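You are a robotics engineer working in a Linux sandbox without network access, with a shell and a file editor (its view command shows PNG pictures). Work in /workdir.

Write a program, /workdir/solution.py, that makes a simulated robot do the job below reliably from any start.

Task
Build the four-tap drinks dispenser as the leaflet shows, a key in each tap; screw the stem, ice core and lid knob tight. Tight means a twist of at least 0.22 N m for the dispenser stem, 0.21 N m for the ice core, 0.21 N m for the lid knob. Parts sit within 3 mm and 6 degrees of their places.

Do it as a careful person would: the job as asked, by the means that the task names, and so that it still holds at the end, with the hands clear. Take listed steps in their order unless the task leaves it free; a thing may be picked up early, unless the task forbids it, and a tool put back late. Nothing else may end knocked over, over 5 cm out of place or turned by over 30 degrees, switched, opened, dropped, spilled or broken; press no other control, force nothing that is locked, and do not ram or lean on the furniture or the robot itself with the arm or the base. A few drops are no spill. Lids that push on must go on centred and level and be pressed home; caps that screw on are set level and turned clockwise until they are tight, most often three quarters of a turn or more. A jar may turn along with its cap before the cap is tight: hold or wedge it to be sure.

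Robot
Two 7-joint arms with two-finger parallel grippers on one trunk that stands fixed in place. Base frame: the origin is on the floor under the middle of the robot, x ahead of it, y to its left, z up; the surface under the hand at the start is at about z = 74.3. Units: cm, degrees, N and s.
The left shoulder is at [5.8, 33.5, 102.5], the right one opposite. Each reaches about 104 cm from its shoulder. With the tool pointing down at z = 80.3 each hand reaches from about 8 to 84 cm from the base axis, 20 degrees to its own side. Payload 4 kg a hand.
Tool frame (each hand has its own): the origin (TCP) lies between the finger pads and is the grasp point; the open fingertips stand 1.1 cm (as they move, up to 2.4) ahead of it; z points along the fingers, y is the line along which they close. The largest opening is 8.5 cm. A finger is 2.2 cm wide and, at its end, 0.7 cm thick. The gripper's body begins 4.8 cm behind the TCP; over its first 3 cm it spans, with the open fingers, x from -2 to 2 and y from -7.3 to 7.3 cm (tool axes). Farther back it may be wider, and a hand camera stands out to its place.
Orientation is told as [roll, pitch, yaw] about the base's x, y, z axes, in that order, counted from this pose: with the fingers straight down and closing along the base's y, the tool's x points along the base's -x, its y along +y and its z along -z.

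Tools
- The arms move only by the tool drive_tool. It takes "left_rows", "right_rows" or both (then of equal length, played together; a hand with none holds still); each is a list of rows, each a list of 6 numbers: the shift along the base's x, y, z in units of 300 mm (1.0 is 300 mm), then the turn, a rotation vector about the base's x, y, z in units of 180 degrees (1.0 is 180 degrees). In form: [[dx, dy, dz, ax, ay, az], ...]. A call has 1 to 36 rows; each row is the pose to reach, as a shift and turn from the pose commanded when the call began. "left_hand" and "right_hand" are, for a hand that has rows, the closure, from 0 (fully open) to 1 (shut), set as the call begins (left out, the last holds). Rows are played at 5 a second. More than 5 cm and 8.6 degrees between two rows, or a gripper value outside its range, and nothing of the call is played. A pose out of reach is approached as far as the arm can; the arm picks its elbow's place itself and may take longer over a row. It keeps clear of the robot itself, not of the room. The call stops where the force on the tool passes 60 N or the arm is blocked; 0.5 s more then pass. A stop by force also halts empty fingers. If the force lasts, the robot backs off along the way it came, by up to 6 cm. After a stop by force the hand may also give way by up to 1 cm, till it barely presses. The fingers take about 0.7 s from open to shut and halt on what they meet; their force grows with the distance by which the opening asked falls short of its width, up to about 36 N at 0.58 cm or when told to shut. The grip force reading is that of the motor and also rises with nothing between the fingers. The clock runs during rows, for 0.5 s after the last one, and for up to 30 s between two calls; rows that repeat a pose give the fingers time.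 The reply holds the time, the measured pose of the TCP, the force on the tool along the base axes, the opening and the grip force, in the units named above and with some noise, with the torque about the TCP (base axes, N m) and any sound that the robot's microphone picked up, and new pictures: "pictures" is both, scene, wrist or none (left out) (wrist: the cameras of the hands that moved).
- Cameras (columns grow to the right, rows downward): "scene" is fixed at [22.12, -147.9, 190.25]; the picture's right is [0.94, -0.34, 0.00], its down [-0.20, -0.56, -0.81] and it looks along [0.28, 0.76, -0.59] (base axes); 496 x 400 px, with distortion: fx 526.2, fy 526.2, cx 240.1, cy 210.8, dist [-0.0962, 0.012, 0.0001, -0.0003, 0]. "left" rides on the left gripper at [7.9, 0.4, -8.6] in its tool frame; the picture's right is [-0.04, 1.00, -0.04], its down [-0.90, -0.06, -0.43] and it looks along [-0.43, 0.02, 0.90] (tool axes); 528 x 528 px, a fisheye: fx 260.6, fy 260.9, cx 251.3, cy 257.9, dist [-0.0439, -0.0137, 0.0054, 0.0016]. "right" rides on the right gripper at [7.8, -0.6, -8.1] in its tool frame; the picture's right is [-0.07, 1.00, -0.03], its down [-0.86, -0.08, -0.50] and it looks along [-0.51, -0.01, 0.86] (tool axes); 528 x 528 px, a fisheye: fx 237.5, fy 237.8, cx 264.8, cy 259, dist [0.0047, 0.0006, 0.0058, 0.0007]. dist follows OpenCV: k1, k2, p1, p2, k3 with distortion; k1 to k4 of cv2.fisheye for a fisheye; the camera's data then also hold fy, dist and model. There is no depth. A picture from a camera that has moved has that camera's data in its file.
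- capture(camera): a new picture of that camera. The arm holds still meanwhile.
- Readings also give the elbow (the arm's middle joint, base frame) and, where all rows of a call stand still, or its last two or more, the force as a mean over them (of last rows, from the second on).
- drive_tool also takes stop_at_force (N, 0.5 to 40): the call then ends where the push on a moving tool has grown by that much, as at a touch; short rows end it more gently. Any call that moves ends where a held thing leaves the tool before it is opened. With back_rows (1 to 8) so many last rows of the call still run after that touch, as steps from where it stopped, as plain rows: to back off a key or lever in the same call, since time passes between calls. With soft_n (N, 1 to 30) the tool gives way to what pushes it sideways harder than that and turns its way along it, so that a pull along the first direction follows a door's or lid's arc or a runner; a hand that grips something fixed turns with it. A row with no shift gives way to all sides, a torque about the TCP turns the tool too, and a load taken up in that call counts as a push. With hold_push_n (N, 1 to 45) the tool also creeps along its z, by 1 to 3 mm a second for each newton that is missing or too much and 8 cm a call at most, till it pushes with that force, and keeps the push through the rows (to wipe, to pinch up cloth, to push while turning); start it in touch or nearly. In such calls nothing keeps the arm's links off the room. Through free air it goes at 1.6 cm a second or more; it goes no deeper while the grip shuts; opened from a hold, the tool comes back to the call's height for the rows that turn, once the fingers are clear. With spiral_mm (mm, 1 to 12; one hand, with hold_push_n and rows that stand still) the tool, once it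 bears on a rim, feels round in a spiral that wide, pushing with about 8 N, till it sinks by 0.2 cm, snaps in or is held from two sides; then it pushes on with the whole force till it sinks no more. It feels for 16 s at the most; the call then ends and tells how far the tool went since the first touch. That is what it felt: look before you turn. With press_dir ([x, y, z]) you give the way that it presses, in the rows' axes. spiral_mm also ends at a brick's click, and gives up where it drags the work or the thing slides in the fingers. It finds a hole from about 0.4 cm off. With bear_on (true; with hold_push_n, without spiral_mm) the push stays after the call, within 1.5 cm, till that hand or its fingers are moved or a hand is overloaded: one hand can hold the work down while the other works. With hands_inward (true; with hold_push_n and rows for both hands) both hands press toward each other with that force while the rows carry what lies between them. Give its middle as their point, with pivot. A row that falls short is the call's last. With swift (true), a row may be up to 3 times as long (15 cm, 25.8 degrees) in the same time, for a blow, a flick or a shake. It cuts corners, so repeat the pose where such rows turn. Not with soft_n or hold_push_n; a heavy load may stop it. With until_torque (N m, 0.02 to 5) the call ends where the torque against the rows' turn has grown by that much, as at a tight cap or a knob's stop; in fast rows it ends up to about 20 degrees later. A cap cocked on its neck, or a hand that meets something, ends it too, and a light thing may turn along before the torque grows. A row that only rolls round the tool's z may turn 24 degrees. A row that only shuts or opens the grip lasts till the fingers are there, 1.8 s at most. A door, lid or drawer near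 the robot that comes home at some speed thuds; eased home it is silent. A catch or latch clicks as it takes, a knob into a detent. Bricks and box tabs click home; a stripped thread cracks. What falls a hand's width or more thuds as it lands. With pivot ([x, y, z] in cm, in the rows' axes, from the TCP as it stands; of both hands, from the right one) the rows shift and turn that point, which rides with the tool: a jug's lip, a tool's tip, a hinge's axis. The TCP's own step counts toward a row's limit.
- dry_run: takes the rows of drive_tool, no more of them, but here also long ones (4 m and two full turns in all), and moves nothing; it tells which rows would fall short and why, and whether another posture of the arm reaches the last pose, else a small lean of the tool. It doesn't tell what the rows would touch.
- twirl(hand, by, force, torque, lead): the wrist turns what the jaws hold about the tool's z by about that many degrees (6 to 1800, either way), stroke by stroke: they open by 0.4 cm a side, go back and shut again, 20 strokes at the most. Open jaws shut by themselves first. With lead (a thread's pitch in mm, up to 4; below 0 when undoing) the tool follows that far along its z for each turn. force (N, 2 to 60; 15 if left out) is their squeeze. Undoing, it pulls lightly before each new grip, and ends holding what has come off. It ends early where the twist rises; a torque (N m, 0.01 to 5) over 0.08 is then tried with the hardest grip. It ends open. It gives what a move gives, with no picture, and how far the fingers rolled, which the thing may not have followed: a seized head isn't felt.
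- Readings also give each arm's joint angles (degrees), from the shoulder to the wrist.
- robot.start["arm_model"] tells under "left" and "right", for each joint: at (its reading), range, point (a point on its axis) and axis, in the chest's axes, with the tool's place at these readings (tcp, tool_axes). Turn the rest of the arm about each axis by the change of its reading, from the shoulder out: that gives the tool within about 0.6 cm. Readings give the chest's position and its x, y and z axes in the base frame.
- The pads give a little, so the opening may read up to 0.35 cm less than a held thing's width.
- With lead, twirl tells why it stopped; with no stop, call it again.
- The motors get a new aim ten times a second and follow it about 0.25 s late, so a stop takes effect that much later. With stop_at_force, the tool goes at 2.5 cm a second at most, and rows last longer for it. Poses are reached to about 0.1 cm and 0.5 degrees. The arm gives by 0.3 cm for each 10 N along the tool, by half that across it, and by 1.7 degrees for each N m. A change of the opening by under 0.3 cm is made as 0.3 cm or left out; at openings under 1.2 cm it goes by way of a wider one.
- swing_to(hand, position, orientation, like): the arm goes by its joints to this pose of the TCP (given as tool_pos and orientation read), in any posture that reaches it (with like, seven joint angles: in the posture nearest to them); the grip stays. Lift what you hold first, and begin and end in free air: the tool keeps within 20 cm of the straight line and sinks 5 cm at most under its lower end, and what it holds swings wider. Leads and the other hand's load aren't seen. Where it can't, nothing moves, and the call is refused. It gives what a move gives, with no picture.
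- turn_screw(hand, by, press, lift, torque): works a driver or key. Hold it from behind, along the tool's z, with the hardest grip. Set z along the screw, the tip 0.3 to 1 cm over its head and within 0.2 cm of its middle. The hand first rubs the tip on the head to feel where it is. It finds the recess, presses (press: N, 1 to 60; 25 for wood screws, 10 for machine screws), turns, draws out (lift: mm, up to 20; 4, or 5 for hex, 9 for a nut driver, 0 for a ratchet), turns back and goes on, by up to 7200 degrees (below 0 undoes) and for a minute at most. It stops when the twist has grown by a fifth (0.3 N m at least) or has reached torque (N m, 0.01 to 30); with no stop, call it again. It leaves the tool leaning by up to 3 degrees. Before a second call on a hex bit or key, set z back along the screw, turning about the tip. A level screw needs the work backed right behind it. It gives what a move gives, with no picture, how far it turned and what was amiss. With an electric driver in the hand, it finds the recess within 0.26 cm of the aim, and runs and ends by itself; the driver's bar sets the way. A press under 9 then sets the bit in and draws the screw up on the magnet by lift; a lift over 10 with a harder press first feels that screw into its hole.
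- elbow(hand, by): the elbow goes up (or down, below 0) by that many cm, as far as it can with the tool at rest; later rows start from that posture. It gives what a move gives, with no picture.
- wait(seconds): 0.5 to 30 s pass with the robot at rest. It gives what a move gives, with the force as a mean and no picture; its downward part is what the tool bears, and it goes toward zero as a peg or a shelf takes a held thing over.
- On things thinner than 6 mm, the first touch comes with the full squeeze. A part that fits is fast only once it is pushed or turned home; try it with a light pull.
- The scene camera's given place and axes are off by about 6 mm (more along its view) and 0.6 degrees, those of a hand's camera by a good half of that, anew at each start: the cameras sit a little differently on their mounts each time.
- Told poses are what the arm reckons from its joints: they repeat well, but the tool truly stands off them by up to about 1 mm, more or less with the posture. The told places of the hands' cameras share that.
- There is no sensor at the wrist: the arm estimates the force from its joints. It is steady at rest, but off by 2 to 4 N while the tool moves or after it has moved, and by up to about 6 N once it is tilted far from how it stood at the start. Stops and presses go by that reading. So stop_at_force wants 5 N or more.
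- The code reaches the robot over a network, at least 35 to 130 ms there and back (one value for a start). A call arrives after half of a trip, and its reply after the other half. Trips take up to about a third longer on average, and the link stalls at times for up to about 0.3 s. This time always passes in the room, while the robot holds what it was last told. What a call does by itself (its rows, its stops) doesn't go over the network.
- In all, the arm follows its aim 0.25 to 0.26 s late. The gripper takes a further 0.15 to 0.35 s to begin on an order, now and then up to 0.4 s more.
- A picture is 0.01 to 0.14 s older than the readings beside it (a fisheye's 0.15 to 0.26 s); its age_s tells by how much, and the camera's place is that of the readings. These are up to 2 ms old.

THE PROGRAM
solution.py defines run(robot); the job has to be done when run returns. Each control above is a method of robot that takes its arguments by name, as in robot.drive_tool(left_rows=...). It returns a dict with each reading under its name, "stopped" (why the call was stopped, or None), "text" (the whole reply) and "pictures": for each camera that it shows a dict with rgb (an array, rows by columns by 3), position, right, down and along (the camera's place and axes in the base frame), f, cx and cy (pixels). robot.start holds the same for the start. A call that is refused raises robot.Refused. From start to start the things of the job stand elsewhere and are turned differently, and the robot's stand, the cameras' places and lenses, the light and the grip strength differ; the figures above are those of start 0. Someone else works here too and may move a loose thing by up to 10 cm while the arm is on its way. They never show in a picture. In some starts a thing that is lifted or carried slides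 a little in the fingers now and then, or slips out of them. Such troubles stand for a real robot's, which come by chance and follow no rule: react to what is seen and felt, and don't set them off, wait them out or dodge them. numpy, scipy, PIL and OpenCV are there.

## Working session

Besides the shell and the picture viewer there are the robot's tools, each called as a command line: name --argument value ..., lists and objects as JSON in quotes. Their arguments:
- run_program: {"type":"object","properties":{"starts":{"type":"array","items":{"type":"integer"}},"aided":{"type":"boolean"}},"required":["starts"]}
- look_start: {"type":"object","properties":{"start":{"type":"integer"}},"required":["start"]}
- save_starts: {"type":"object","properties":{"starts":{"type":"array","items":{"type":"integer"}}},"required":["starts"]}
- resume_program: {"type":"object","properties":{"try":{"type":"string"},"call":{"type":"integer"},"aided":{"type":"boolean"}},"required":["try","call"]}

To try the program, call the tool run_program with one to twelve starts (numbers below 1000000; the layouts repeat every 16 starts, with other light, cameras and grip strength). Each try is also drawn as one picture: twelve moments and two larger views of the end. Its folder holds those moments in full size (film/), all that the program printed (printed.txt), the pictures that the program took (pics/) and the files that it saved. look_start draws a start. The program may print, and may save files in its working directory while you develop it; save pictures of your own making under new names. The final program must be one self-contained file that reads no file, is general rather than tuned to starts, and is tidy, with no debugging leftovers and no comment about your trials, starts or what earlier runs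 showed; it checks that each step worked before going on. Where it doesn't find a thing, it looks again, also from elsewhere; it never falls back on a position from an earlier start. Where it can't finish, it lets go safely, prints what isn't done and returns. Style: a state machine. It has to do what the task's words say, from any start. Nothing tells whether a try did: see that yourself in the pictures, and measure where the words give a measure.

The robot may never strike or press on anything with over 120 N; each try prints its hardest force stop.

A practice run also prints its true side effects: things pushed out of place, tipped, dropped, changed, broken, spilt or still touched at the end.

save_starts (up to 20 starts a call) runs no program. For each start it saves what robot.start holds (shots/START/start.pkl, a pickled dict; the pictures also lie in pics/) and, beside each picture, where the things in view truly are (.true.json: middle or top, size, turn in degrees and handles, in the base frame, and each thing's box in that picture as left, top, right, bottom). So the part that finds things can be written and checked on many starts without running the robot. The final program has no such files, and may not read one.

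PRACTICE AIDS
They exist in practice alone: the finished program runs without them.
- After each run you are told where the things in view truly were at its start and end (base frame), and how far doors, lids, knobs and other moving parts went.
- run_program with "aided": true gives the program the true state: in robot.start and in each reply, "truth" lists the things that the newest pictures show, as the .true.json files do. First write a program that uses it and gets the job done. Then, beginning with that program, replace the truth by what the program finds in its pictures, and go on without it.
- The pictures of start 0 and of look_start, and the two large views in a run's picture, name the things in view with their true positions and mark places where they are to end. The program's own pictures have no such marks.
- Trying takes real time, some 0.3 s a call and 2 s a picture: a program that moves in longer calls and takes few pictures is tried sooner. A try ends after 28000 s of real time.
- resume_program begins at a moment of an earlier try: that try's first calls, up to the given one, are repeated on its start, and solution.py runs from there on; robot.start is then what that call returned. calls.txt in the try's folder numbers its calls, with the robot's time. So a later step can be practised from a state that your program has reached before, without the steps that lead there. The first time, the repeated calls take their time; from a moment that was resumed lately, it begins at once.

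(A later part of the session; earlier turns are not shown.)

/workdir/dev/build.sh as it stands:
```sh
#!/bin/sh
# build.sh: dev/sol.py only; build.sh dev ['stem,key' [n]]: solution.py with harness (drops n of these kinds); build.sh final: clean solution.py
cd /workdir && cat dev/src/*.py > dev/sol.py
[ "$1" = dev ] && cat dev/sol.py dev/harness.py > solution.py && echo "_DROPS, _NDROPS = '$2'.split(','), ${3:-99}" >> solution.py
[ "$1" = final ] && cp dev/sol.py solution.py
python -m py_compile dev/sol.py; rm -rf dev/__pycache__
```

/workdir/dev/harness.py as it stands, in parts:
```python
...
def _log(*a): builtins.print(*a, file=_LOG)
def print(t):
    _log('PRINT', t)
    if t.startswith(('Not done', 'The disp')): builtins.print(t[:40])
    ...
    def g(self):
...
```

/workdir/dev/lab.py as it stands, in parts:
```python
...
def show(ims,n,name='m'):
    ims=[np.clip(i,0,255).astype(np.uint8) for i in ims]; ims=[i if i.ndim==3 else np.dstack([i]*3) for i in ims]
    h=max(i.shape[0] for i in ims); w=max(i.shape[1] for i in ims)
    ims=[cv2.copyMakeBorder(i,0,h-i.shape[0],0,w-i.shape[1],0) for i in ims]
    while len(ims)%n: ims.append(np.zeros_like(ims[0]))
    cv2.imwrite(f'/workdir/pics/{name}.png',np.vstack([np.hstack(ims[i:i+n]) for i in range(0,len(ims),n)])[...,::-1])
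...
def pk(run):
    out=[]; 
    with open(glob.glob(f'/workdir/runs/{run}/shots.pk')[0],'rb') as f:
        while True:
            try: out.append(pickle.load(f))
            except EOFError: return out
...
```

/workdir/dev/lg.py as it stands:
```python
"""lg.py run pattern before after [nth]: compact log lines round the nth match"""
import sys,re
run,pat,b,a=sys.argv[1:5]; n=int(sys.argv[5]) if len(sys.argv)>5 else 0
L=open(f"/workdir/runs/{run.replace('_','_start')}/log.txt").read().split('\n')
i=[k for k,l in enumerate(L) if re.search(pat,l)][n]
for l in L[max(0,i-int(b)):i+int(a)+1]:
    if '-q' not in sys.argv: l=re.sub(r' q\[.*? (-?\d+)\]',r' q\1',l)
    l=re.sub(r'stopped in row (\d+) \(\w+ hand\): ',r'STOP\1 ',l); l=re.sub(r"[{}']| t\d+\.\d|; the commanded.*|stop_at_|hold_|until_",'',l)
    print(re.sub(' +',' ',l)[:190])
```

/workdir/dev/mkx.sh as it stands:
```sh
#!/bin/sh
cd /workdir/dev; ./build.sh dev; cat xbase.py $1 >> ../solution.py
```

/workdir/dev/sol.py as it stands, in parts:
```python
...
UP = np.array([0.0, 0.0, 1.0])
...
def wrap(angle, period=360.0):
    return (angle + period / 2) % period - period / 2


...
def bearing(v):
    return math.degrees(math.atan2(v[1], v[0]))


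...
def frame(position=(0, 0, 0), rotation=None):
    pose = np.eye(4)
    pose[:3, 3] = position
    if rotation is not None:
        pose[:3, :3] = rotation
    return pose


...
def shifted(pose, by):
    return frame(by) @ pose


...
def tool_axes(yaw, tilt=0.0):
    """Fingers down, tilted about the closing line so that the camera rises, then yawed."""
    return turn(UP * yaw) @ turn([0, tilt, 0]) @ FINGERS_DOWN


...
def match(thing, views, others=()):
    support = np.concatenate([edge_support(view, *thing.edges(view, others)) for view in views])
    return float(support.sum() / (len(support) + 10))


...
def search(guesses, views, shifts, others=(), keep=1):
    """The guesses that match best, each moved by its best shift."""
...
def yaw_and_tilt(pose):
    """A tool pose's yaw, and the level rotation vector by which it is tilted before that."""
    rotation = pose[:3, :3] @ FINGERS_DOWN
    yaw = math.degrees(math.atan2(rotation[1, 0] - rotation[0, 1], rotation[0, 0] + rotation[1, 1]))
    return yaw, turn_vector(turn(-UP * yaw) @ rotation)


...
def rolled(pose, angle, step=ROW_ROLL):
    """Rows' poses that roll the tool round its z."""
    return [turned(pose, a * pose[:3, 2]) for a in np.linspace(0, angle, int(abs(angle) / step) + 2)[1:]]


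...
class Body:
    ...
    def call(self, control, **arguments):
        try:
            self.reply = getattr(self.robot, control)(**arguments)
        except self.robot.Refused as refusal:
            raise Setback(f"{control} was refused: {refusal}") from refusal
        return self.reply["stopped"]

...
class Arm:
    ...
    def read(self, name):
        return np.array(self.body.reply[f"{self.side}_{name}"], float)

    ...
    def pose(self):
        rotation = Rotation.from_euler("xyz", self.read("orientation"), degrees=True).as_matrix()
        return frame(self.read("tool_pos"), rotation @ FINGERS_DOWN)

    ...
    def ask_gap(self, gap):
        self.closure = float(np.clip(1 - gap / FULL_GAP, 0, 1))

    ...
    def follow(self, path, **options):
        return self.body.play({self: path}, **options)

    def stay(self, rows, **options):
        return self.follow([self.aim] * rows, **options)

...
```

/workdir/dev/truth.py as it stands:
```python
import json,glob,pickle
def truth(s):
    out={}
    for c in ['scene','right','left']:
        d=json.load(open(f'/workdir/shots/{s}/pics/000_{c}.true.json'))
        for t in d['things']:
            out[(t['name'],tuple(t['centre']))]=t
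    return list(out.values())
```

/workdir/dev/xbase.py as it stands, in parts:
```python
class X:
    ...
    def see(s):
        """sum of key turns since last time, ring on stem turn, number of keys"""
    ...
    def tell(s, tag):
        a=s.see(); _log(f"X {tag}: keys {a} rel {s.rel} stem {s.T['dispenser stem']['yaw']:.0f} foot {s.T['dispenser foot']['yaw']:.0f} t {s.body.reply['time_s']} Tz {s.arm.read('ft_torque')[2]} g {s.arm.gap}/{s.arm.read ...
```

```bash
cd /workdir/dev; grep '^X' ../runs/045_start49/log.txt | cut -c1-420; python lg.py 045_49 'X start' 0 40 | grep -E 'swift|push|twirl' | cut -c1-220
```

```text
X start: keys (0, 0, 4) rel -48 stem 53 foot -103 t 542.8 Tz -0.05 g 3.17/39.1 roll 126 z 98.11
X drive_tool was refused: row 1 steps farther than a row can; nothing moved
X swift25: keys (0, 0, 4) rel 171 stem 53 foot -103 t 545.2 Tz 0.01 g 3.17/38.5 roll 28 z 98.05
X light: keys (0, 0, 4) rel 171 stem 53 foot -103 t 553.8 Tz 0.01 g 3.12/17.7 roll 105 z 98.22
X fast slip: keys (4, 0, 4) rel 35 stem 53 foot -103 t 561.5 Tz 0.25 g 3.17/18.5 roll -139 z 97.55
X open: keys (0, 0, 4) rel 35 stem 53 foot -103 t 563.3 Tz 0.0 g 4.47/0.0 roll -139 z 97.45
X back: keys (0, 0, 4) rel 165 stem 53 foot -103 t 572.3 Tz 0.0 g 3.12/38.6 roll 34 z 97.57
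X time_s: 588.8 | left_tool_pos: [37.99, 65.01, 107.97] | left_orientation: [-0.2, 5.1, -140.0] | left_ft_force: [-0.8, -0.3, 1.7] | left_mean force: [-0.82, -0.16, 1.67] | left_ft_torque: [-0.08, -0.13, -0.05] | left_finger_gap: 1.87 | left_grasp_force: 0.1 | left_joint angles: [-3.7, 22.2, 62.1, 83.4, -21.5, 81.3, 25.5] | left_elbow: [22.3, 34.93, 141.19] | right_tool_pos: [60.95, -12.86, 97.46] | right_orientation
X twirl: keys (0, 0, 4) rel 37 stem 52 foot -103 t 588.8 Tz -0.04 g 4.76/0.0 roll -30 z 97.46
X back: keys (4, 0, 4) rel 166 stem 52 foot -103 t 597.0 Tz -0.1 g 3.17/38.7 roll 63 z 97.49
X it turns too hard, or the strokes slip, at about 0.43 N m
X twirl: keys (0, 0, 4) rel 38 stem 52 foot -103 t 631.0 Tz -0.11 g 4.76/0.1 roll 116 z 97.47
 c1 r 2 swift: True [60.92 -12.82 98.11] [-0.1 0.1 -8.6] F[-1.5 -1.4 1.0] T[-0.2 0.03 -0.05] g3.17/39.1 q126 
 c2 r 6 swift: True [61.02 -12.81 98.05] [-0.1 0.2 -148.9] F[-0.2 -1.5 0.3] T[0.12 -0.16 0.01] g3.17/38.5 q28 
X swift25: keys (0, 0, 4) rel 171 stem 53 foot -103 t 545.2 Tz 0.01 g 3.17/38.5 roll 28 z 98.05
 c7 r 12 push_n: 5 [60.9 -12.96 97.55] [-0.2 -0.3 53.4] F[-2.0 0.6 2.8] T[0.08 0.06 0.25] g3.17/18.5 q-139 
 c14 r twirl by: 360 lead: 1.75 torque: 0.3 [60.95 -12.86 97.46] [0.0 0.0 -170.1] F[-1.4 -0.8 1.1] T[0.09 -0.21 -0.04] g4.76/0.0 q-30 the twist at the wrist rose to the torque asked for fing
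X twirl: keys (0, 0, 4) rel 37 stem 52 foot -103 t 588.8 Tz -0.04 g 4.76/0.0 roll -30 z 97.46
 c20 r twirl by: 360 lead: 1.75 force: 5 [60.95 -12.84 97.47] [0.6 0.1 -17.8] F[-0.6 0.0 -0.1] T[0.08 -0.09 -0.11] g4.76/0.1 q116 it turns too hard or the strokes slip at about 0.43 N m fing
X twirl: keys (0, 0, 4) rel 38 stem 52 foot -103 t 631.0 Tz -0.11 g 4.76/0.1 roll 116 z 97.47
```

```bash
cd /workdir/dev; cat > exp9.py <<'E'
def run(robot):
    x=X(robot); arm=x.arm; x.see(); home=np.r_[60.98,-12.82,arm.pose[2,3]-0.1]; P=dict(pictures='scene')
    def regrip(gap=0, roll=140, dz=0):
        arm.ask_gap(4.5); arm.stay(4); c=frame(home+dz*UP,tool_axes(yaw_and_tilt(arm.pose)[0])); b=rolled(c,arm.roll-roll)
        arm.follow([c]+b); arm.follow(b[-1:]); arm.ask_gap(gap); arm.stay(6)
    def led(angle,step): r=rolled(arm.aim,angle,step); return [shifted(p,-0.175*angle/360*(i+1)/len(r)*UP) for i,p in enumerate(r)]
    def slow():
        if arm.follow(rolled(arm.aim,190,10),hold_push_n=5,until_torque=0.3,**P): return
    def fast(): arm.follow(led(190,23.9),until_torque=0.3,**P)
    def twirl(): x.body.call('twirl',hand='right',by=360,lead=1.75,torque=0.3); arm.aim=arm.pose
    def light(): regrip(3.0,60,0.05); arm.follow(led(190,23.9),**P)
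    arm.follow(rolled(arm.aim,140,23)); regrip(0,60,0.05)
    for rep in range(26):
        for f in (slow,fast,twirl,light):
            try:
                f(); x.tell(f.__name__)
                regrip(0,-60); arm.follow(led(-np.clip(wrap(165-x.rel-130)+130,5,200),23.9),**P); n=x.tell('back')[2]
            except Setback as e: _log('X !',e); regrip(0,60); x.see()
        if n==0: break
E
./mkx.sh exp9.py; cat > t_x9.py <<'E'
import sys,re,glob,collections
for f in sorted(glob.glob(f'/workdir/runs/{sys.argv[1]}_*/log.txt')):
    R=collections.defaultdict(list); n0=4
    for l in open(f):
        m=re.match(r'X (.*): keys \((-?\d+), (-?\d+), (\d)\) rel (-?\d+)',l)
        if m:
            a,r,n,rel=map(int,m.groups()[1:]); R[m[1]].append('.' if a<=n+1 and abs(r)<2 and n==n0 else f"[{a},{r}@{rel}{'T'*(n0-n)}]"); n0=n
        elif l.startswith('X !'): print(l[:100])
    for k,v in R.items(): print(f[14:17],k,len(v),''.join(v))
E
```

```text
(no output)
```

resume_program --try "044_start49" --call 186 --aided true

```text
start 49: the program ran to its end; ended at 2264 s after 760 calls; force stops 0; side effects: dd key4 on the floor; dd core is still touched; picture: runs/046_start49/film.png
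truly, at the start (base frame, cm): dispenser foot middle [67.6, -15.4, 77.2], turned -114.0 degrees; drip pan middle [80.2, 8.4, 75.1], turned -107.0 degrees; drip grid middle [77.3, -29.6, 75.5], turned -92.0 degrees; tap ring middle [63.2, 21.5, 76.2], turned -39.0 degrees; tap key middle [55.8, -26.4, 76.6], turned -33.0 degrees; tap key middle [56.5, -30.8, 76.6], turned -75.0 degrees; tap key middle [57.3, -35.2, 76.6], turned -147.0 degrees; tap key middle [58.1, -39.6, 76.6], turned 35.0 degrees; rubber seal middle [53.6, -0.9, 75.7], turned -86.0 degrees; glass globe middle [88.5, 25.6, 78.6], turned -67.0 degrees; strainer ring middle [60.9, -54.1, 75.1], turned -74.0 degrees; dispenser lid middle [77.5, -51.6, 76.3], turned -92.0 degrees; dispenser stem middle [64.3, 4.9, 80.3], turned -93.0 degrees; ice core middle [67.2, -41.3, 80.5], turned -65.0 degrees; lid knob middle [63.6, -29.5, 75.9], turned -88.0 degrees; key block middle [56.9, -33.0, 75.2], turned -80.0 degrees
truly, at the end (base frame, cm): dispenser foot middle [61.0, -12.9, 77.2], turned -105.0 degrees; drip pan middle [61.0, -13.0, 76.7], turned -123.0 degrees; drip grid middle [61.0, -13.0, 77.4], turned -77.0 degrees; tap ring middle [61.0, -12.9, 86.2], turned -98.0 degrees; tap key middle [54.7, -12.1, 89.3], turned -103.0 degrees; tap key middle [78.6, 3.4, 75.1], turned -108.0 degrees; tap key middle [62.9, -42.1, 75.1], turned 29.0 degrees; tap key middle [88.4, -53.4, 1.1], turned 126.0 degrees; rubber seal middle [61.1, -12.9, 88.3], turned -177.0 degrees; glass globe middle [61.1, -13.0, 92.8], turned -164.0 degrees; strainer ring middle [60.9, -54.1, 75.1], turned -74.0 degrees; dispenser lid middle [77.5, -51.6, 76.3], turned -92.0 degrees; dispenser stem middle [61.0, -12.9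, 84.6], turned 29.0 degrees; ice core middle [61.0, -12.9, 95.3], turned 50.0 degrees; lid knob middle [63.6, -29.5, 75.9], turned -88.0 degrees; seal rest middle [54.1, -0.7, 74.9], turned -91.0 degrees
```

```bash
cd /workdir/dev; python t_x9.py 046; grep '^X' ../runs/046_start49/log.txt | sed -n '1,8p;$p' | cut -c1-120
```

```text
046 slow 26 .[38,-4@62]............[11,-6@32]...........
046 back 104 ....................[72,-10@178]................................[4,3@177T]....[19,1@-176].[7,2@160].........[21,-2@172].......[14,0@-177].......[12,-4@-180].................
046 fast 26 .....[69,0@53]............[2,2@62].[2,-15@27T].....
046 twirl 26 .........[38,-1@37][12,1@39][35,1@49T][29,1@29]...[11,-2@39]......[19,-1@12]..
046 light 26 ................[14,-29@35].[6,2@35].......
X slow: keys (0, 0, 4) rel 38 stem 53 foot -103 t 555.8 Tz -0.3 g 3.17/38.5 roll -74 z 98.01
X back: keys (4, 1, 4) rel 165 stem 53 foot -103 t 563.8 Tz 0.04 g 3.17/39.3 roll 25 z 98.11
X fast: keys (4, -1, 4) rel 35 stem 47 foot -103 t 566.4 Tz -0.35 g 3.12/38.7 roll -74 z 98.05
X back: keys (4, 0, 4) rel 164 stem 48 foot -103 t 574.4 Tz -0.05 g 3.12/38.3 roll 27 z 98.09
X twirl: keys (0, 0, 4) rel 35 stem 48 foot -103 t 590.8 Tz 0.01 g 4.76/0.0 roll -35 z 98.05
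X back: keys (0, 0, 4) rel 165 stem 48 foot -103 t 599.2 Tz -0.12 g 3.17/39.2 roll 62 z 98.07
X light: keys (0, 0, 4) rel 33 stem 48 foot -103 t 608.8 Tz -0.11 g 3.17/17.7 roll -75 z 98.04
X back: keys (0, 0, 4) rel 165 stem 48 foot -103 t 616.8 Tz -0.06 g 3.17/38.8 roll 25 z 98.06
X back: keys (0, 0, 1) rel 21 stem 29 foot -105 t 2263.5 Tz -0.55 g 3.12/38.8 roll 33 z 98.07
```

```bash
cd /workdir/dev; ./build.sh final; python - <<'E'
import glob,re
for f in sorted(glob.glob('/workdir/runs/0[24][2-7]_*/log.txt')):
    if f[14:17] in('045','046'): continue
    L=open(f).read().split('\n')
    i=[k for k,l in enumerate(L) if l.startswith('PLAN ice core') and 'seat' in l]
    if not i: continue
    out=[];prev=None
    for l in L[i[-1]+1:]:
        if 'KEYS' in l or l.startswith('PLAN'): break
        m=re.search(r' [lr] (\d+) .*?\[([^\]]*)\] \[([^\]]*)\] F\[([^\]]*)\] T\[([^\]]*)\] g([\d.]+).* (-?\d+)\]',l)
        if not m: continue
        th='*THUD*' if 'thud' in l else ''
        if 'until_torque' in l: out.append(f"S{abs(int(m[7])-int(prev[7]))}{'!' if 'grew' in l else ''}({m[5].split()[2]}){th}")
        elif m[1]=='5' and out: out.append(f"p({m[5].split()[2]}){th}")
        elif th: out.append(th)
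        prev=m
    s=' '.join(out[2:])
    if s.count('!')>1 or 'THUD' in s: print(f[14:17],f[23:25],s)
E
```

```text
022 3/ S249(0.06) S248(0.07) S199!(0.17) S30!(0.16) S2!(-0.18)
022 5/ S43!(0.14) S51!(0.09) S248(0.11) S47!(-0.28)
023 11 S247(0.02) S27!(-0.11) p(0.05) S249(-0.09) S71!(-0.39) p(0.43) p(0.33)
023 13 p(0.11) S245(-0.11) S245(-0.05) S187!(-0.35) p(0.0) S10!(-0.17) p(0.4) p(0.67)
023 7/ S176!(0.16) p(0.08) S247(0.11) S33!(-0.07) p(0.29) S4!(-0.1) p(0.6) p(0.4) S1!(-0.33) p(0.4) p(0.56)
023 9/ S61!(0.21) p(0.19) p(0.13) S248(0.06) S194!(-0.24) p(0.69) p(0.36)
026 1/ S43!(-0.01) p(-0.02) p(-0.11) S218!(-0.32) p(0.39) p(0.17)
026 8/ S249(-0.08) S171!(0.0) p(-0.02) S95!(-0.39) p(0.48) p(0.14)
027 18 p(0.05) S54!(0.16) p(0.21) p(0.2) S246(0.16) S43!(0.14) p(0.08) p(0.27) S70!(-0.13) p(0.61) p(0.37)
027 19 p(-0.01) S247(-0.02) S36!(-0.05) p(-0.1) p(0.16) S247(0.11) S9!(-0.08) p(0.33) p(0.13) S3!(-0.16) p(0.63) p(0.35)
027 21 p(0.07) p(0.13) S248(0.15) S191!(0.11) p(0.0) S172!(-0.01) p(0.49) p(0.63)
027 22 S95!(-0.04) p(-0.01) S247(0.14) S209!(-0.23) p(0.52) p(0.35)
027 23 S244(0.28) S207!(-0.08) p(0.22) S60!(-0.1) p(0.04)*THUD* S22!(0.0) p(0.4) p(0.12)*THUD* S30!(-0.12) p(0.54) p(0.68)
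027 24 S195!(0.26) p(0.34) S249(0.2) S55!(0.25) p(0.58) p(0.47)
042 33 S32!(-0.04) p(-0.09) p(0.04) S205!(-0.22) p(0.3) p(0.48)
042 37 S175!(0.11) p(0.06) S242!(-0.32) p(0.62) p(0.35)
042 38 S246(0.13) S246(0.19) S53!(-0.04) p(0.17) p(0.2) S19!(-0.13) p(0.59) p(0.83)
042 40 S248(0.24) S249(0.05) S20!(-0.02)*THUD* p(0.39) p(0.62)
043 51 p(0.15) S245(0.11) S245(-0.12) S47!(-0.17) p(0.59) p(0.22) p(0.01) S2!(-0.35) p(0.48) p(0.52)
043 53 S246(-0.08) S168!(-0.4) p(-0.07) S20!(-0.3) p(-0.1) S22!(-0.39) p(0.43) p(0.35)
043 55 S244(0.1) S243!(0.03) p(0.09) S24!(-0.39) p(0.06) S14!(-0.13) p(0.64) p(0.39)
043 56 S250(-0.12) S200!(0.06) p(-0.1) S249(-0.07) S205!(-0.23) p(-0.01) S8!(-0.46) p(0.38) p(0.33)
043 59 S245(0.03) S245(0.03) S119!(-0.48) p(0.41) p(0.11) S1!(-0.58) p(0.34) p(0.13) S1!(-0.58) p(0.48) p(0.3)
044 34 S245(-0.01) S120!(-0.13) p(0.23)*THUD* S19!(-0.11) p(0.56) p(0.21)*THUD* S29!(-0.09) p(0.73) p(0.57)
044 37 S247(0.06) S151!(0.07) p(0.06) S20!(-0.26) p(0.42) p(0.34)
044 49 S244!(-0.17) p(-0.02) S23!(-0.25) p(-0.01)*THUD* *THUD* S2!(-0.56) p(0.58) p(0.36)
044 51 S168!(-0.12) p(0.09) S246(0.12) S245(-0.16) S121!(-0.36) p(0.56) p(0.27) S1!(-0.26) p(-0.01) S12!(-0.09) p(0.4) p(0.39)
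044 58 S246(-0.1) S245(-0.04) S245(0.03) S118!(-0.2) p(-0.07) S34!(-0.34) p(0.4) p(0.2) S1!(-0.37) p(0.39) p(0.32)
044 61 S244(-0.09) S225!(0.0) p(0.09) S15!(-0.24) p(0.3) p(0.37)
```

```bash
cd /workdir/dev; cat > t_j4.py <<'E'
from lab import *
def keys(s):
    T=s['truth'] or []; r=[t for t in T if t['name']=='tap ring']
    if not r: return {}
    return {int(round((bearing(np.subtract(t['centre'],r[0]['centre']))-r[0]['yaw'])/90))%4:round(float(wrap(t['yaw']-r[0]['yaw'],90))) for t in T if t['name']=='tap key' and t['centre'][2]>r[0]['centre'][2]}
out=[]
for d in sorted(glob.glob(f'/workdir/runs/{sys.argv[1]}_*')):
    run=os.path.basename(d)
    try: P=pk(run)
    except Exception: continue
    a=[k for k,s in enumerate(P) if s['kind']=='strainer' and s['state']=='aim' and keys(s)]
    b=[k for k,s in enumerate(P) if s['kind']=='knob' and s['state']=='check' and keys(s) and s['goal'][2,3]>s['z']+3]
    if a and b:
        A,B=keys(P[a[-1]]),keys(P[b[-1]]); out.append(f"{run[:3]}_{run[9:]}:{max(abs(B[k]-A[k]) for k in B if k in A)}/{max(abs(v) for v in B.values())}")
print(*out)
E
python t_j4.py '0[24][2-7]'; grep -h KEYS ../runs/044_start61/log.txt
```

```text
022_0:1/2 022_1:1/1 022_2:0/2 022_3:1/23 022_4:1/2 023_10:1/3 023_11:1/1 023_12:1/2 023_13:0/2 023_14:1/2 023_7:0/3 023_9:1/2 026_8:15/9 027_16:1/2 027_18:1/19 027_19:0/19 027_20:0/11 027_21:1/2 027_22:1/2 027_23:1/25 027_24:1/11 027_25:1/2 027_29:0/3 027_31:1/3 042_33:1/2 042_34:1/2 042_35:0/1 042_36:1/2 042_37:6/9 042_38:1/2 042_39:0/2 042_42:4/4 042_43:0/2 042_44:3/3 042_46:1/2 044_51:1/2 044_58:1/2 044_61:2/1
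 KEYS v[106, 107, 108, 109] ring -0.9 139:18.6/20 -132:-0.0/-1 -42:13.8/14 49:12.4/12
 KEYS v[110, 111, 112, 113] ring 0.4 139:-0.5/-1 -132:-0.5/-1 -42:-1.1/-1 49:-1.2/0
 KEYS v[190, 191, 192, 193] ring 3.3 -131:27.1/1 -40:-7.0/0 49:-23.2/0
 KEYS v[194, 195, 196, 197] ring 3.3 -40:-1.6/3 49:-31.8/3
 KEYS v[198, 199, 200, 201] ring -16.8 -58:31.7/ 120:19.8/
 KEYS v[202, 203, 204, 205] ring -17.4
 KEYS v[245, 246, 247, 248] ring -18.8 26:9.5/ 118:2.9/ -60:24.3/
 KEYS v[249, 250, 251, 252] ring -16.8 30:11.8/ 122:19.2/ -59:24.2/
 KEYS v[286, 287, 288, 289] ring -17.9 121:19.3/ 30:21.5/
```

```bash
cd /workdir/dev; cat v.py; cat t_ky.py; cat src/40_fit.py | sed -n 1,135p; python - <<'E'
from lab import *
P=pk('044_start61')
show([cv2.resize(P[k]['picture']['rgb'][40:440,64:464],(400,400)) for k in (110,111,112,113,190,191,192,193)],4)
E
```

```text
"""v.py run:n,n,... [run:n..] [-z]: pictures of a run (with -z zoomed on the part with its overlay)"""
from lab import *
ims=[]; Z='-z' in sys.argv
for a in sys.argv[1:]:
    if ':' not in a: continue
    run,ns=a.split(':'); S=pk(run.replace('_','_start'))
    for n in map(int,ns.split(',')):
        s=S[n]; im=overlay(pv(s),mine(s),400,pad=30) if Z and mine(s) else s['picture']['rgb'].copy()
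        cv2.putText(im,f"{run}:{n} {s['state']} {s['kind']}",(4,14),0,.45,(255,255,0)); ims.append(im)
show(ims,min(4,len(ims)))
from lab import *
S=pk(sys.argv[1].replace('_','_start')); last=None
for n,s in enumerate(S):
    tr=s['truth'] or []
    r=[t for t in tr if t['name']=='tap ring']
    if not r or r[0]['centre'][2]<82: continue
    r=r[0]; K=[t for t in tr if t['name']=='tap key' and abs(t['centre'][2]-r['centre'][2]-1.85)<.5 and np.hypot(*(np.array(t['centre'])-r['centre'])[:2])<8]
    o=(r['yaw'],r['tilt'],sorted((round(bearing(np.array(t['centre'])-r['centre'])/10),int(wrap(t['yaw']-r['yaw'],90)),t['tilt']) for t in K))
    if o!=last: print(n,s['state'],s['kind'],o)
    last=o
# ---------------------------------------------------------------- fitting shapes to pictures

@dataclass(eq=False)
class Thing:
    """A part at its true size, where it is believed to be."""
    kind: str
    pose: np.ndarray
    size: float
    match: float = 0.0

    @property
    def shape(self):
        return SHAPES[self.kind]

    @property
    def at(self):
        return self.pose[:3, 3]

    @property
    def middle(self):
        return self.point(UP * self.shape.height / 2)

    @property
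    def top(self):
        return self.point(UP * self.shape.height)

    @property
    def floor(self):
        """The height of its lowest point."""
        return self.point(self.shape.skin)[:, 2].min()

    @property
    def radius(self):
        """How far it reaches from its middle, seen from above."""
        return np.linalg.norm((self.point(self.shape.skin) - self.middle)[:, :2], axis=1).max()

    @property
    def certain(self):
        """Whether it matches the pictures too well to be something else."""
        faint = self.shape.tint == GLASS or (self.kind == "key" and lean(self.pose) > 45)
        return self.match > (0.31 if faint else 0.42)

    def point(self, local):
        return place(self.pose, np.asarray(local) * self.size)

    def local(self, points):
        return (points - self.at) @ self.pose[:3, :3] / self.size

    def moved(self, pose):
        return Thing(self.kind, pose, self.size)

    def resting(self, spot):
        """The thing as it is turned, resting on a level with its middle over a spot of that level."""
        return self.moved(shifted(self.pose, spot - np.r_[self.middle[:2], self.floor]))

    def pillars(self):
        """Upright pillars (x, y, radius, top) that together enclose the thing."""
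        discs = self.shape.discs
        middles, radii = self.point(discs[:, :3]), discs[:, 6] * self.size
        rise = np.linalg.norm(discs[:, 3:6] @ self.pose[:2, :3].T, axis=1)
        pillars = np.unique(np.c_[middles[:, :2], radii, middles[:, 2] + radii * rise].round(2), axis=0)
        step = pillars[:, None] - pillars
        encloses = (np.linalg.norm(step[..., :2], axis=-1) <= step[..., 2]) & (step[..., 3] >= 0)
        return pillars[encloses.sum(0) == 1]

    def edges(self, view, others=()):
        """The edge points that the view shows, and the picture's direction across each."""
        points, tangents = self.shape.edges(self.local(view.eye))
        points, tangents = self.point(points), tangents @ self.pose[:3, :3].T
        shown = view.sees(points)
        for other in others:
            shown &= ~other.shape.hides(other.local(points), other.local(view.eye))
        points = points[shown]
        along = unit(view.project(points + 0.01 * tangents[shown]) - view.project(points))
        return points, along[:, ::-1] * [1, -1]


def edge_support(view, points, across):
    """For each edge point, from -1 to 1: has the picture an edge of that direction there?"""
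    doubled = np.stack([across[:, 0] ** 2 - across[:, 1] ** 2, 2 * across[:, 0] * across[:, 1]], -1)
    return (sample(view.directions, view.project(points)) * doubled).sum(-1)


def match(thing, views, others=()):
    support = np.concatenate([edge_support(view, *thing.edges(view, others)) for view in views])
    return float(support.sum() / (len(support) + 10))


def best(fits):
    return max(fits, key=lambda fit: fit.match)


def shifts_within(reach, step, axes=np.eye(3)[:2]):
    steps = np.arange(-round(reach / step), round(reach / step) + 1) * step
    shifts = np.array(list(product(steps, repeat=len(axes)))) @ axes
    return shifts[np.linalg.norm(shifts, axis=1) <= reach + 1e-6]


def search(guesses, views, shifts, others=(), keep=1):
    """The guesses that match best, each moved by its best shift."""
    found = []
    for guess in guesses:
        total, count = np.zeros(len(shifts)), 10
        for view in views:
            points, across = guess.edges(view, others)
            thin = slice(None, None, len(points) // 150 + 1)
            total += edge_support(view, points[thin] + shifts[:, None], across[thin]).sum(1)
            count += len(points[thin])
        found.append(guess.moved(shifted(guess.pose, shifts[total.argmax()])))
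        found[-1].match = total.max() / count
    return sorted(found, key=lambda thing: -thing.match)[:keep]


def pixel_slopes(view, points):
    """How each point's pixel moves with its place: an array of 2 x 3 matrices."""
    return np.stack([view.project(points + 0.01 * e) - view.project(points) for e in np.eye(3)], -1) / 0.01


def motions(points, pivot, axes=np.eye(3)):
    """How points move per cm along, and per degree about, three axes: 3 x 6 matrices."""
    slides = np.broadcast_to(axes.T, (len(points), 3, 3))
    turns = np.stack([np.cross(axis, points - pivot) for axis in axes], -1)
    return np.concatenate([slides, np.radians(turns)], -1)


def edge_offsets(view, points, across, reach):
    """How many pixels off the nearest clear edge lies from each point, and how clear it is."""
    steps = np.arange(-2 * reach - 1, 2 * reach + 1.1, 0.5)
    line = view.project(points)[:, None] + steps[:, None] * across[:, None]
    along = (across[:, ::-1] * [1, -1])[:, None]
    profile = sum(sample(view.smooth, line + k * along) for k in (-1.2, 0, 1.2)) / 3
    slope = np.linalg.norm(profile[:, 2:] - profile[:, :-2], axis=-1)
    before, here, after = slope[:, :-2], slope[:, 1:-1], slope[:, 2:]
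    clear = here ** 2 / (here ** 2 + (view.grain + 1.5) ** 2)
    appeal = clear * here ** 0.4 * np.exp(-0.5 * (steps[2:-2] / reach) ** 2) * ((here >= before) & (here > after))
```

View /workdir/pics/m.png

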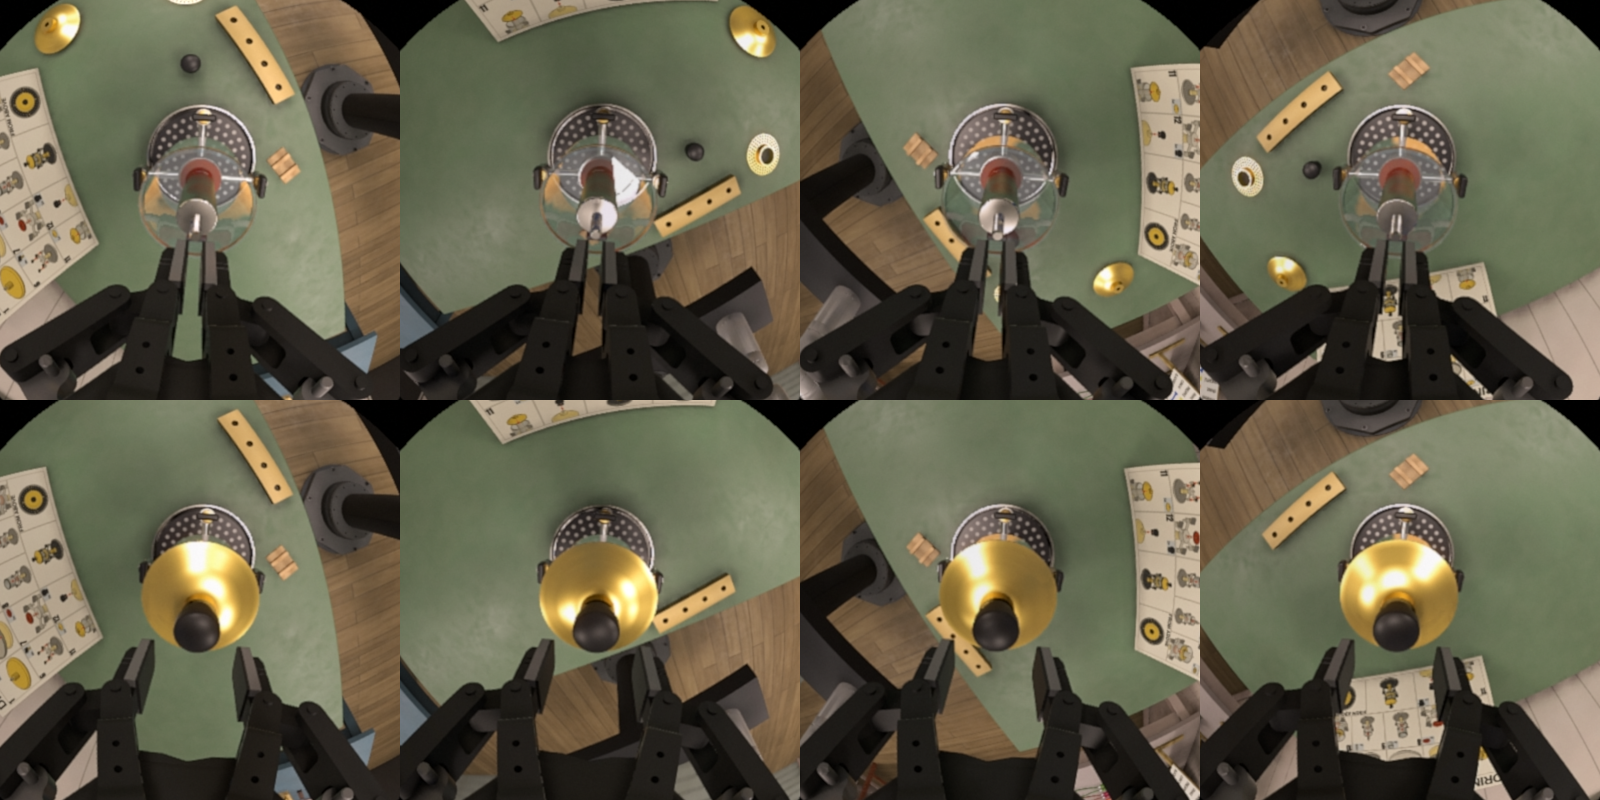

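```bash
cd /workdir/dev; for r in 026_8 042_37 042_42 042_44; do echo == $r; python t_ky.py $r | grep -E 'strainer|lid|knob' | cut -c1-120 | tail -5; grep -c 'PRINT lid' ../runs/${r/_/_start}/log.txt; done; sed -n 135,215p src/40_fit.py
```

```text
== 026_8
156 check knob (-22.0, 0, [(-11, -7, 0), (-2, -4, 0), (7, 9, 0), (16, 8, 0)])
1
== 042_37
118 aim lid (-96.0, 0, [(-10, 10, 0), (-1, 0, 0), (9, -2, 0), (17, -2, 0)])
119 aim lid (-93.0, 0, [(-9, 10, 0), (0, 0, 0), (9, -3, 0), (18, -2, 0)])
121 aim lid (-92.0, 0, [(-9, 9, 0), (0, 0, 0), (9, -3, 0), (18, -2, 0)])
136 check knob (-93.0, 0, [(-9, 9, 0), (0, 0, 0), (9, -3, 0), (18, -2, 0)])
8
== 042_42
103 check lid (-93.0, 0, [(-9, -1, 0), (0, 0, 0), (9, 1, 0), (18, -3, 0)])
108 check knob (-93.0, 0, [(-9, -2, 0), (0, -1, 0), (9, 0, 0), (18, -4, 0)])
0
== 042_44
103 aim lid (-111.0, 0, [(-11, -1, 0), (-2, 3, 0), (7, 1, 0), (16, -2, 0)])
109 check knob (-112.0, 0, [(-11, -1, 0), (-2, 3, 0), (7, 1, 0), (16, -2, 0)])
1
    appeal = clear * here ** 0.4 * np.exp(-0.5 * (steps[2:-2] / reach) ** 2) * ((here >= before) & (here > after))
    peak = np.arange(len(points)), appeal.argmax(1)
    fine = 0.25 * (before - after)[peak] / np.minimum((before + after - 2 * here)[peak], -1e-6)
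    return steps[2:-2][peak[1]] + np.clip(fine, -0.25, 0.25), clear[peak] * (appeal[peak] > 0)


def refine(thing, views, spread, others=(), axes=np.eye(3), pivot=None):
    """Move a thing onto the pictures' edges; spread tells how freely it may shift and turn."""
    pivot = thing.middle if pivot is None else pivot
    stiffness, moved = 1 / np.maximum(spread, 1e-4) ** 2, np.zeros(6)
    for reach in (2.0, 1.5, 1.0, 1.0):
        normal, pull = np.diag(stiffness), -stiffness * moved
        for view in views:
            points, across = thing.edges(view, others)
            if len(points):
                offset, clear = edge_offsets(view, points, across, reach)
                rows = np.einsum("ni,nij,njk->nk", across, pixel_slopes(view, points), motions(points, pivot, axes))
                weight = clear / (1 + (offset / (0.6 * reach)) ** 2) ** 2
                normal, pull = normal + (rows.T * weight) @ rows, pull + (rows.T * weight) @ offset
        step = np.linalg.solve(normal, pull)
        moved += step
        thing = thing.moved(shifted(turned(thing.pose, step[3:] @ axes, pivot), step[:3] @ axes))
        pivot = pivot + step[:3] @ axes
    thing.match = match(thing, views, others)
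    return thing


def settle(thing, views, reach, others=()):
    """The best fit of a resting thing within a level distance of where it is believed to be."""
    step = 1.3 * min(np.linalg.norm(view.eye - thing.middle) / view.focal[0] for view in views)
    turns = thing.shape.turns * np.array([0, -0.5, 0.5]) if thing.shape.folds else [0]
    guesses = [thing.moved(turned(thing.pose, UP * angle)) for angle in turns]
    found = search(guesses, views, shifts_within(reach, step), others)[0]
    return refine(found, views, np.array([0.3, 0.3, 0, 0, 0, 3]), others)


def locate(thing, views, others=()):
    """The best fit, in several views at once, of a thing that may also be higher, lower or tipped."""
    found = search([thing], views, shifts_within(1.05, 0.15, np.eye(3)), others)[0]
    for _ in range(2):
        found = refine(found, views, np.array([0.5, 0.5, 0.5, 6, 6, 6]), others)
    return found


def level_or_cocked(lid, view):
    """The fit of a lid as it is given, unless the view shows clearly that one side rides on the rim."""
    guesses = [lid.moved(turned(lid.pose, 4 * heading(a), lid.at + 4.3 * heading(a - 90))) for a in range(0, 360, 30)]
    level, *cocked = [refine(guess, [view], np.array([0.2, 0.2, 0.3, 1, 1, 0]))
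                      for guess in [lid] + search(guesses, [view], shifts_within(0.6, 0.07), keep=3)]
    return best(cocked) if best(cocked).match > level.match + 0.05 else lid


def refit_held(thing, view, pivot, play):
    """A held thing as it was, unless the view shows that it has slid down or swung about the pivot.

    The play tells how far it can do so, along and about: the pads, the closing line, the vertical.
    """
    closing, play = view.tool[:3, 1], np.array(play, float)
    axes = np.array([unit(np.cross(closing, UP)), closing, UP])
    shares = np.array(list(product(*[np.linspace(-1, 1, 25) if free else [0] for free in play])))
    shares = shares[shares[:, 2] < 0.2]
    slides, swings = (shares * play)[:, :3] @ axes, (shares * play)[:, 3:] @ axes
    points, across = thing.edges(view)
    tried = pivot + slides[:, None] + (points - pivot) @ turn(-swings)
    n = np.argmax(edge_support(view, tried, across).mean(1) - 0.06 * np.linalg.norm(shares, axis=1))
    found = thing.moved(shifted(turned(thing.pose, swings[n], pivot), slides[n]))
    found = refine(found, [view], play / 10, (), axes, pivot + slides[n])
    doubt = min(0.01 + 0.3 * np.linalg.norm(shares[n]), 0.07)
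    return found if found.match > match(thing, [view]) + doubt else thing


def best_views(thing, views, count):
    """The nearest views that show nearly all of a thing."""
    skin = thing.point(thing.shape.skin[::3])
    showing = [view for view in views if view.sees(skin).mean() > 0.85]
    return sorted(showing, key=lambda view: np.linalg.norm(view.eye - thing.middle))[:count]
```

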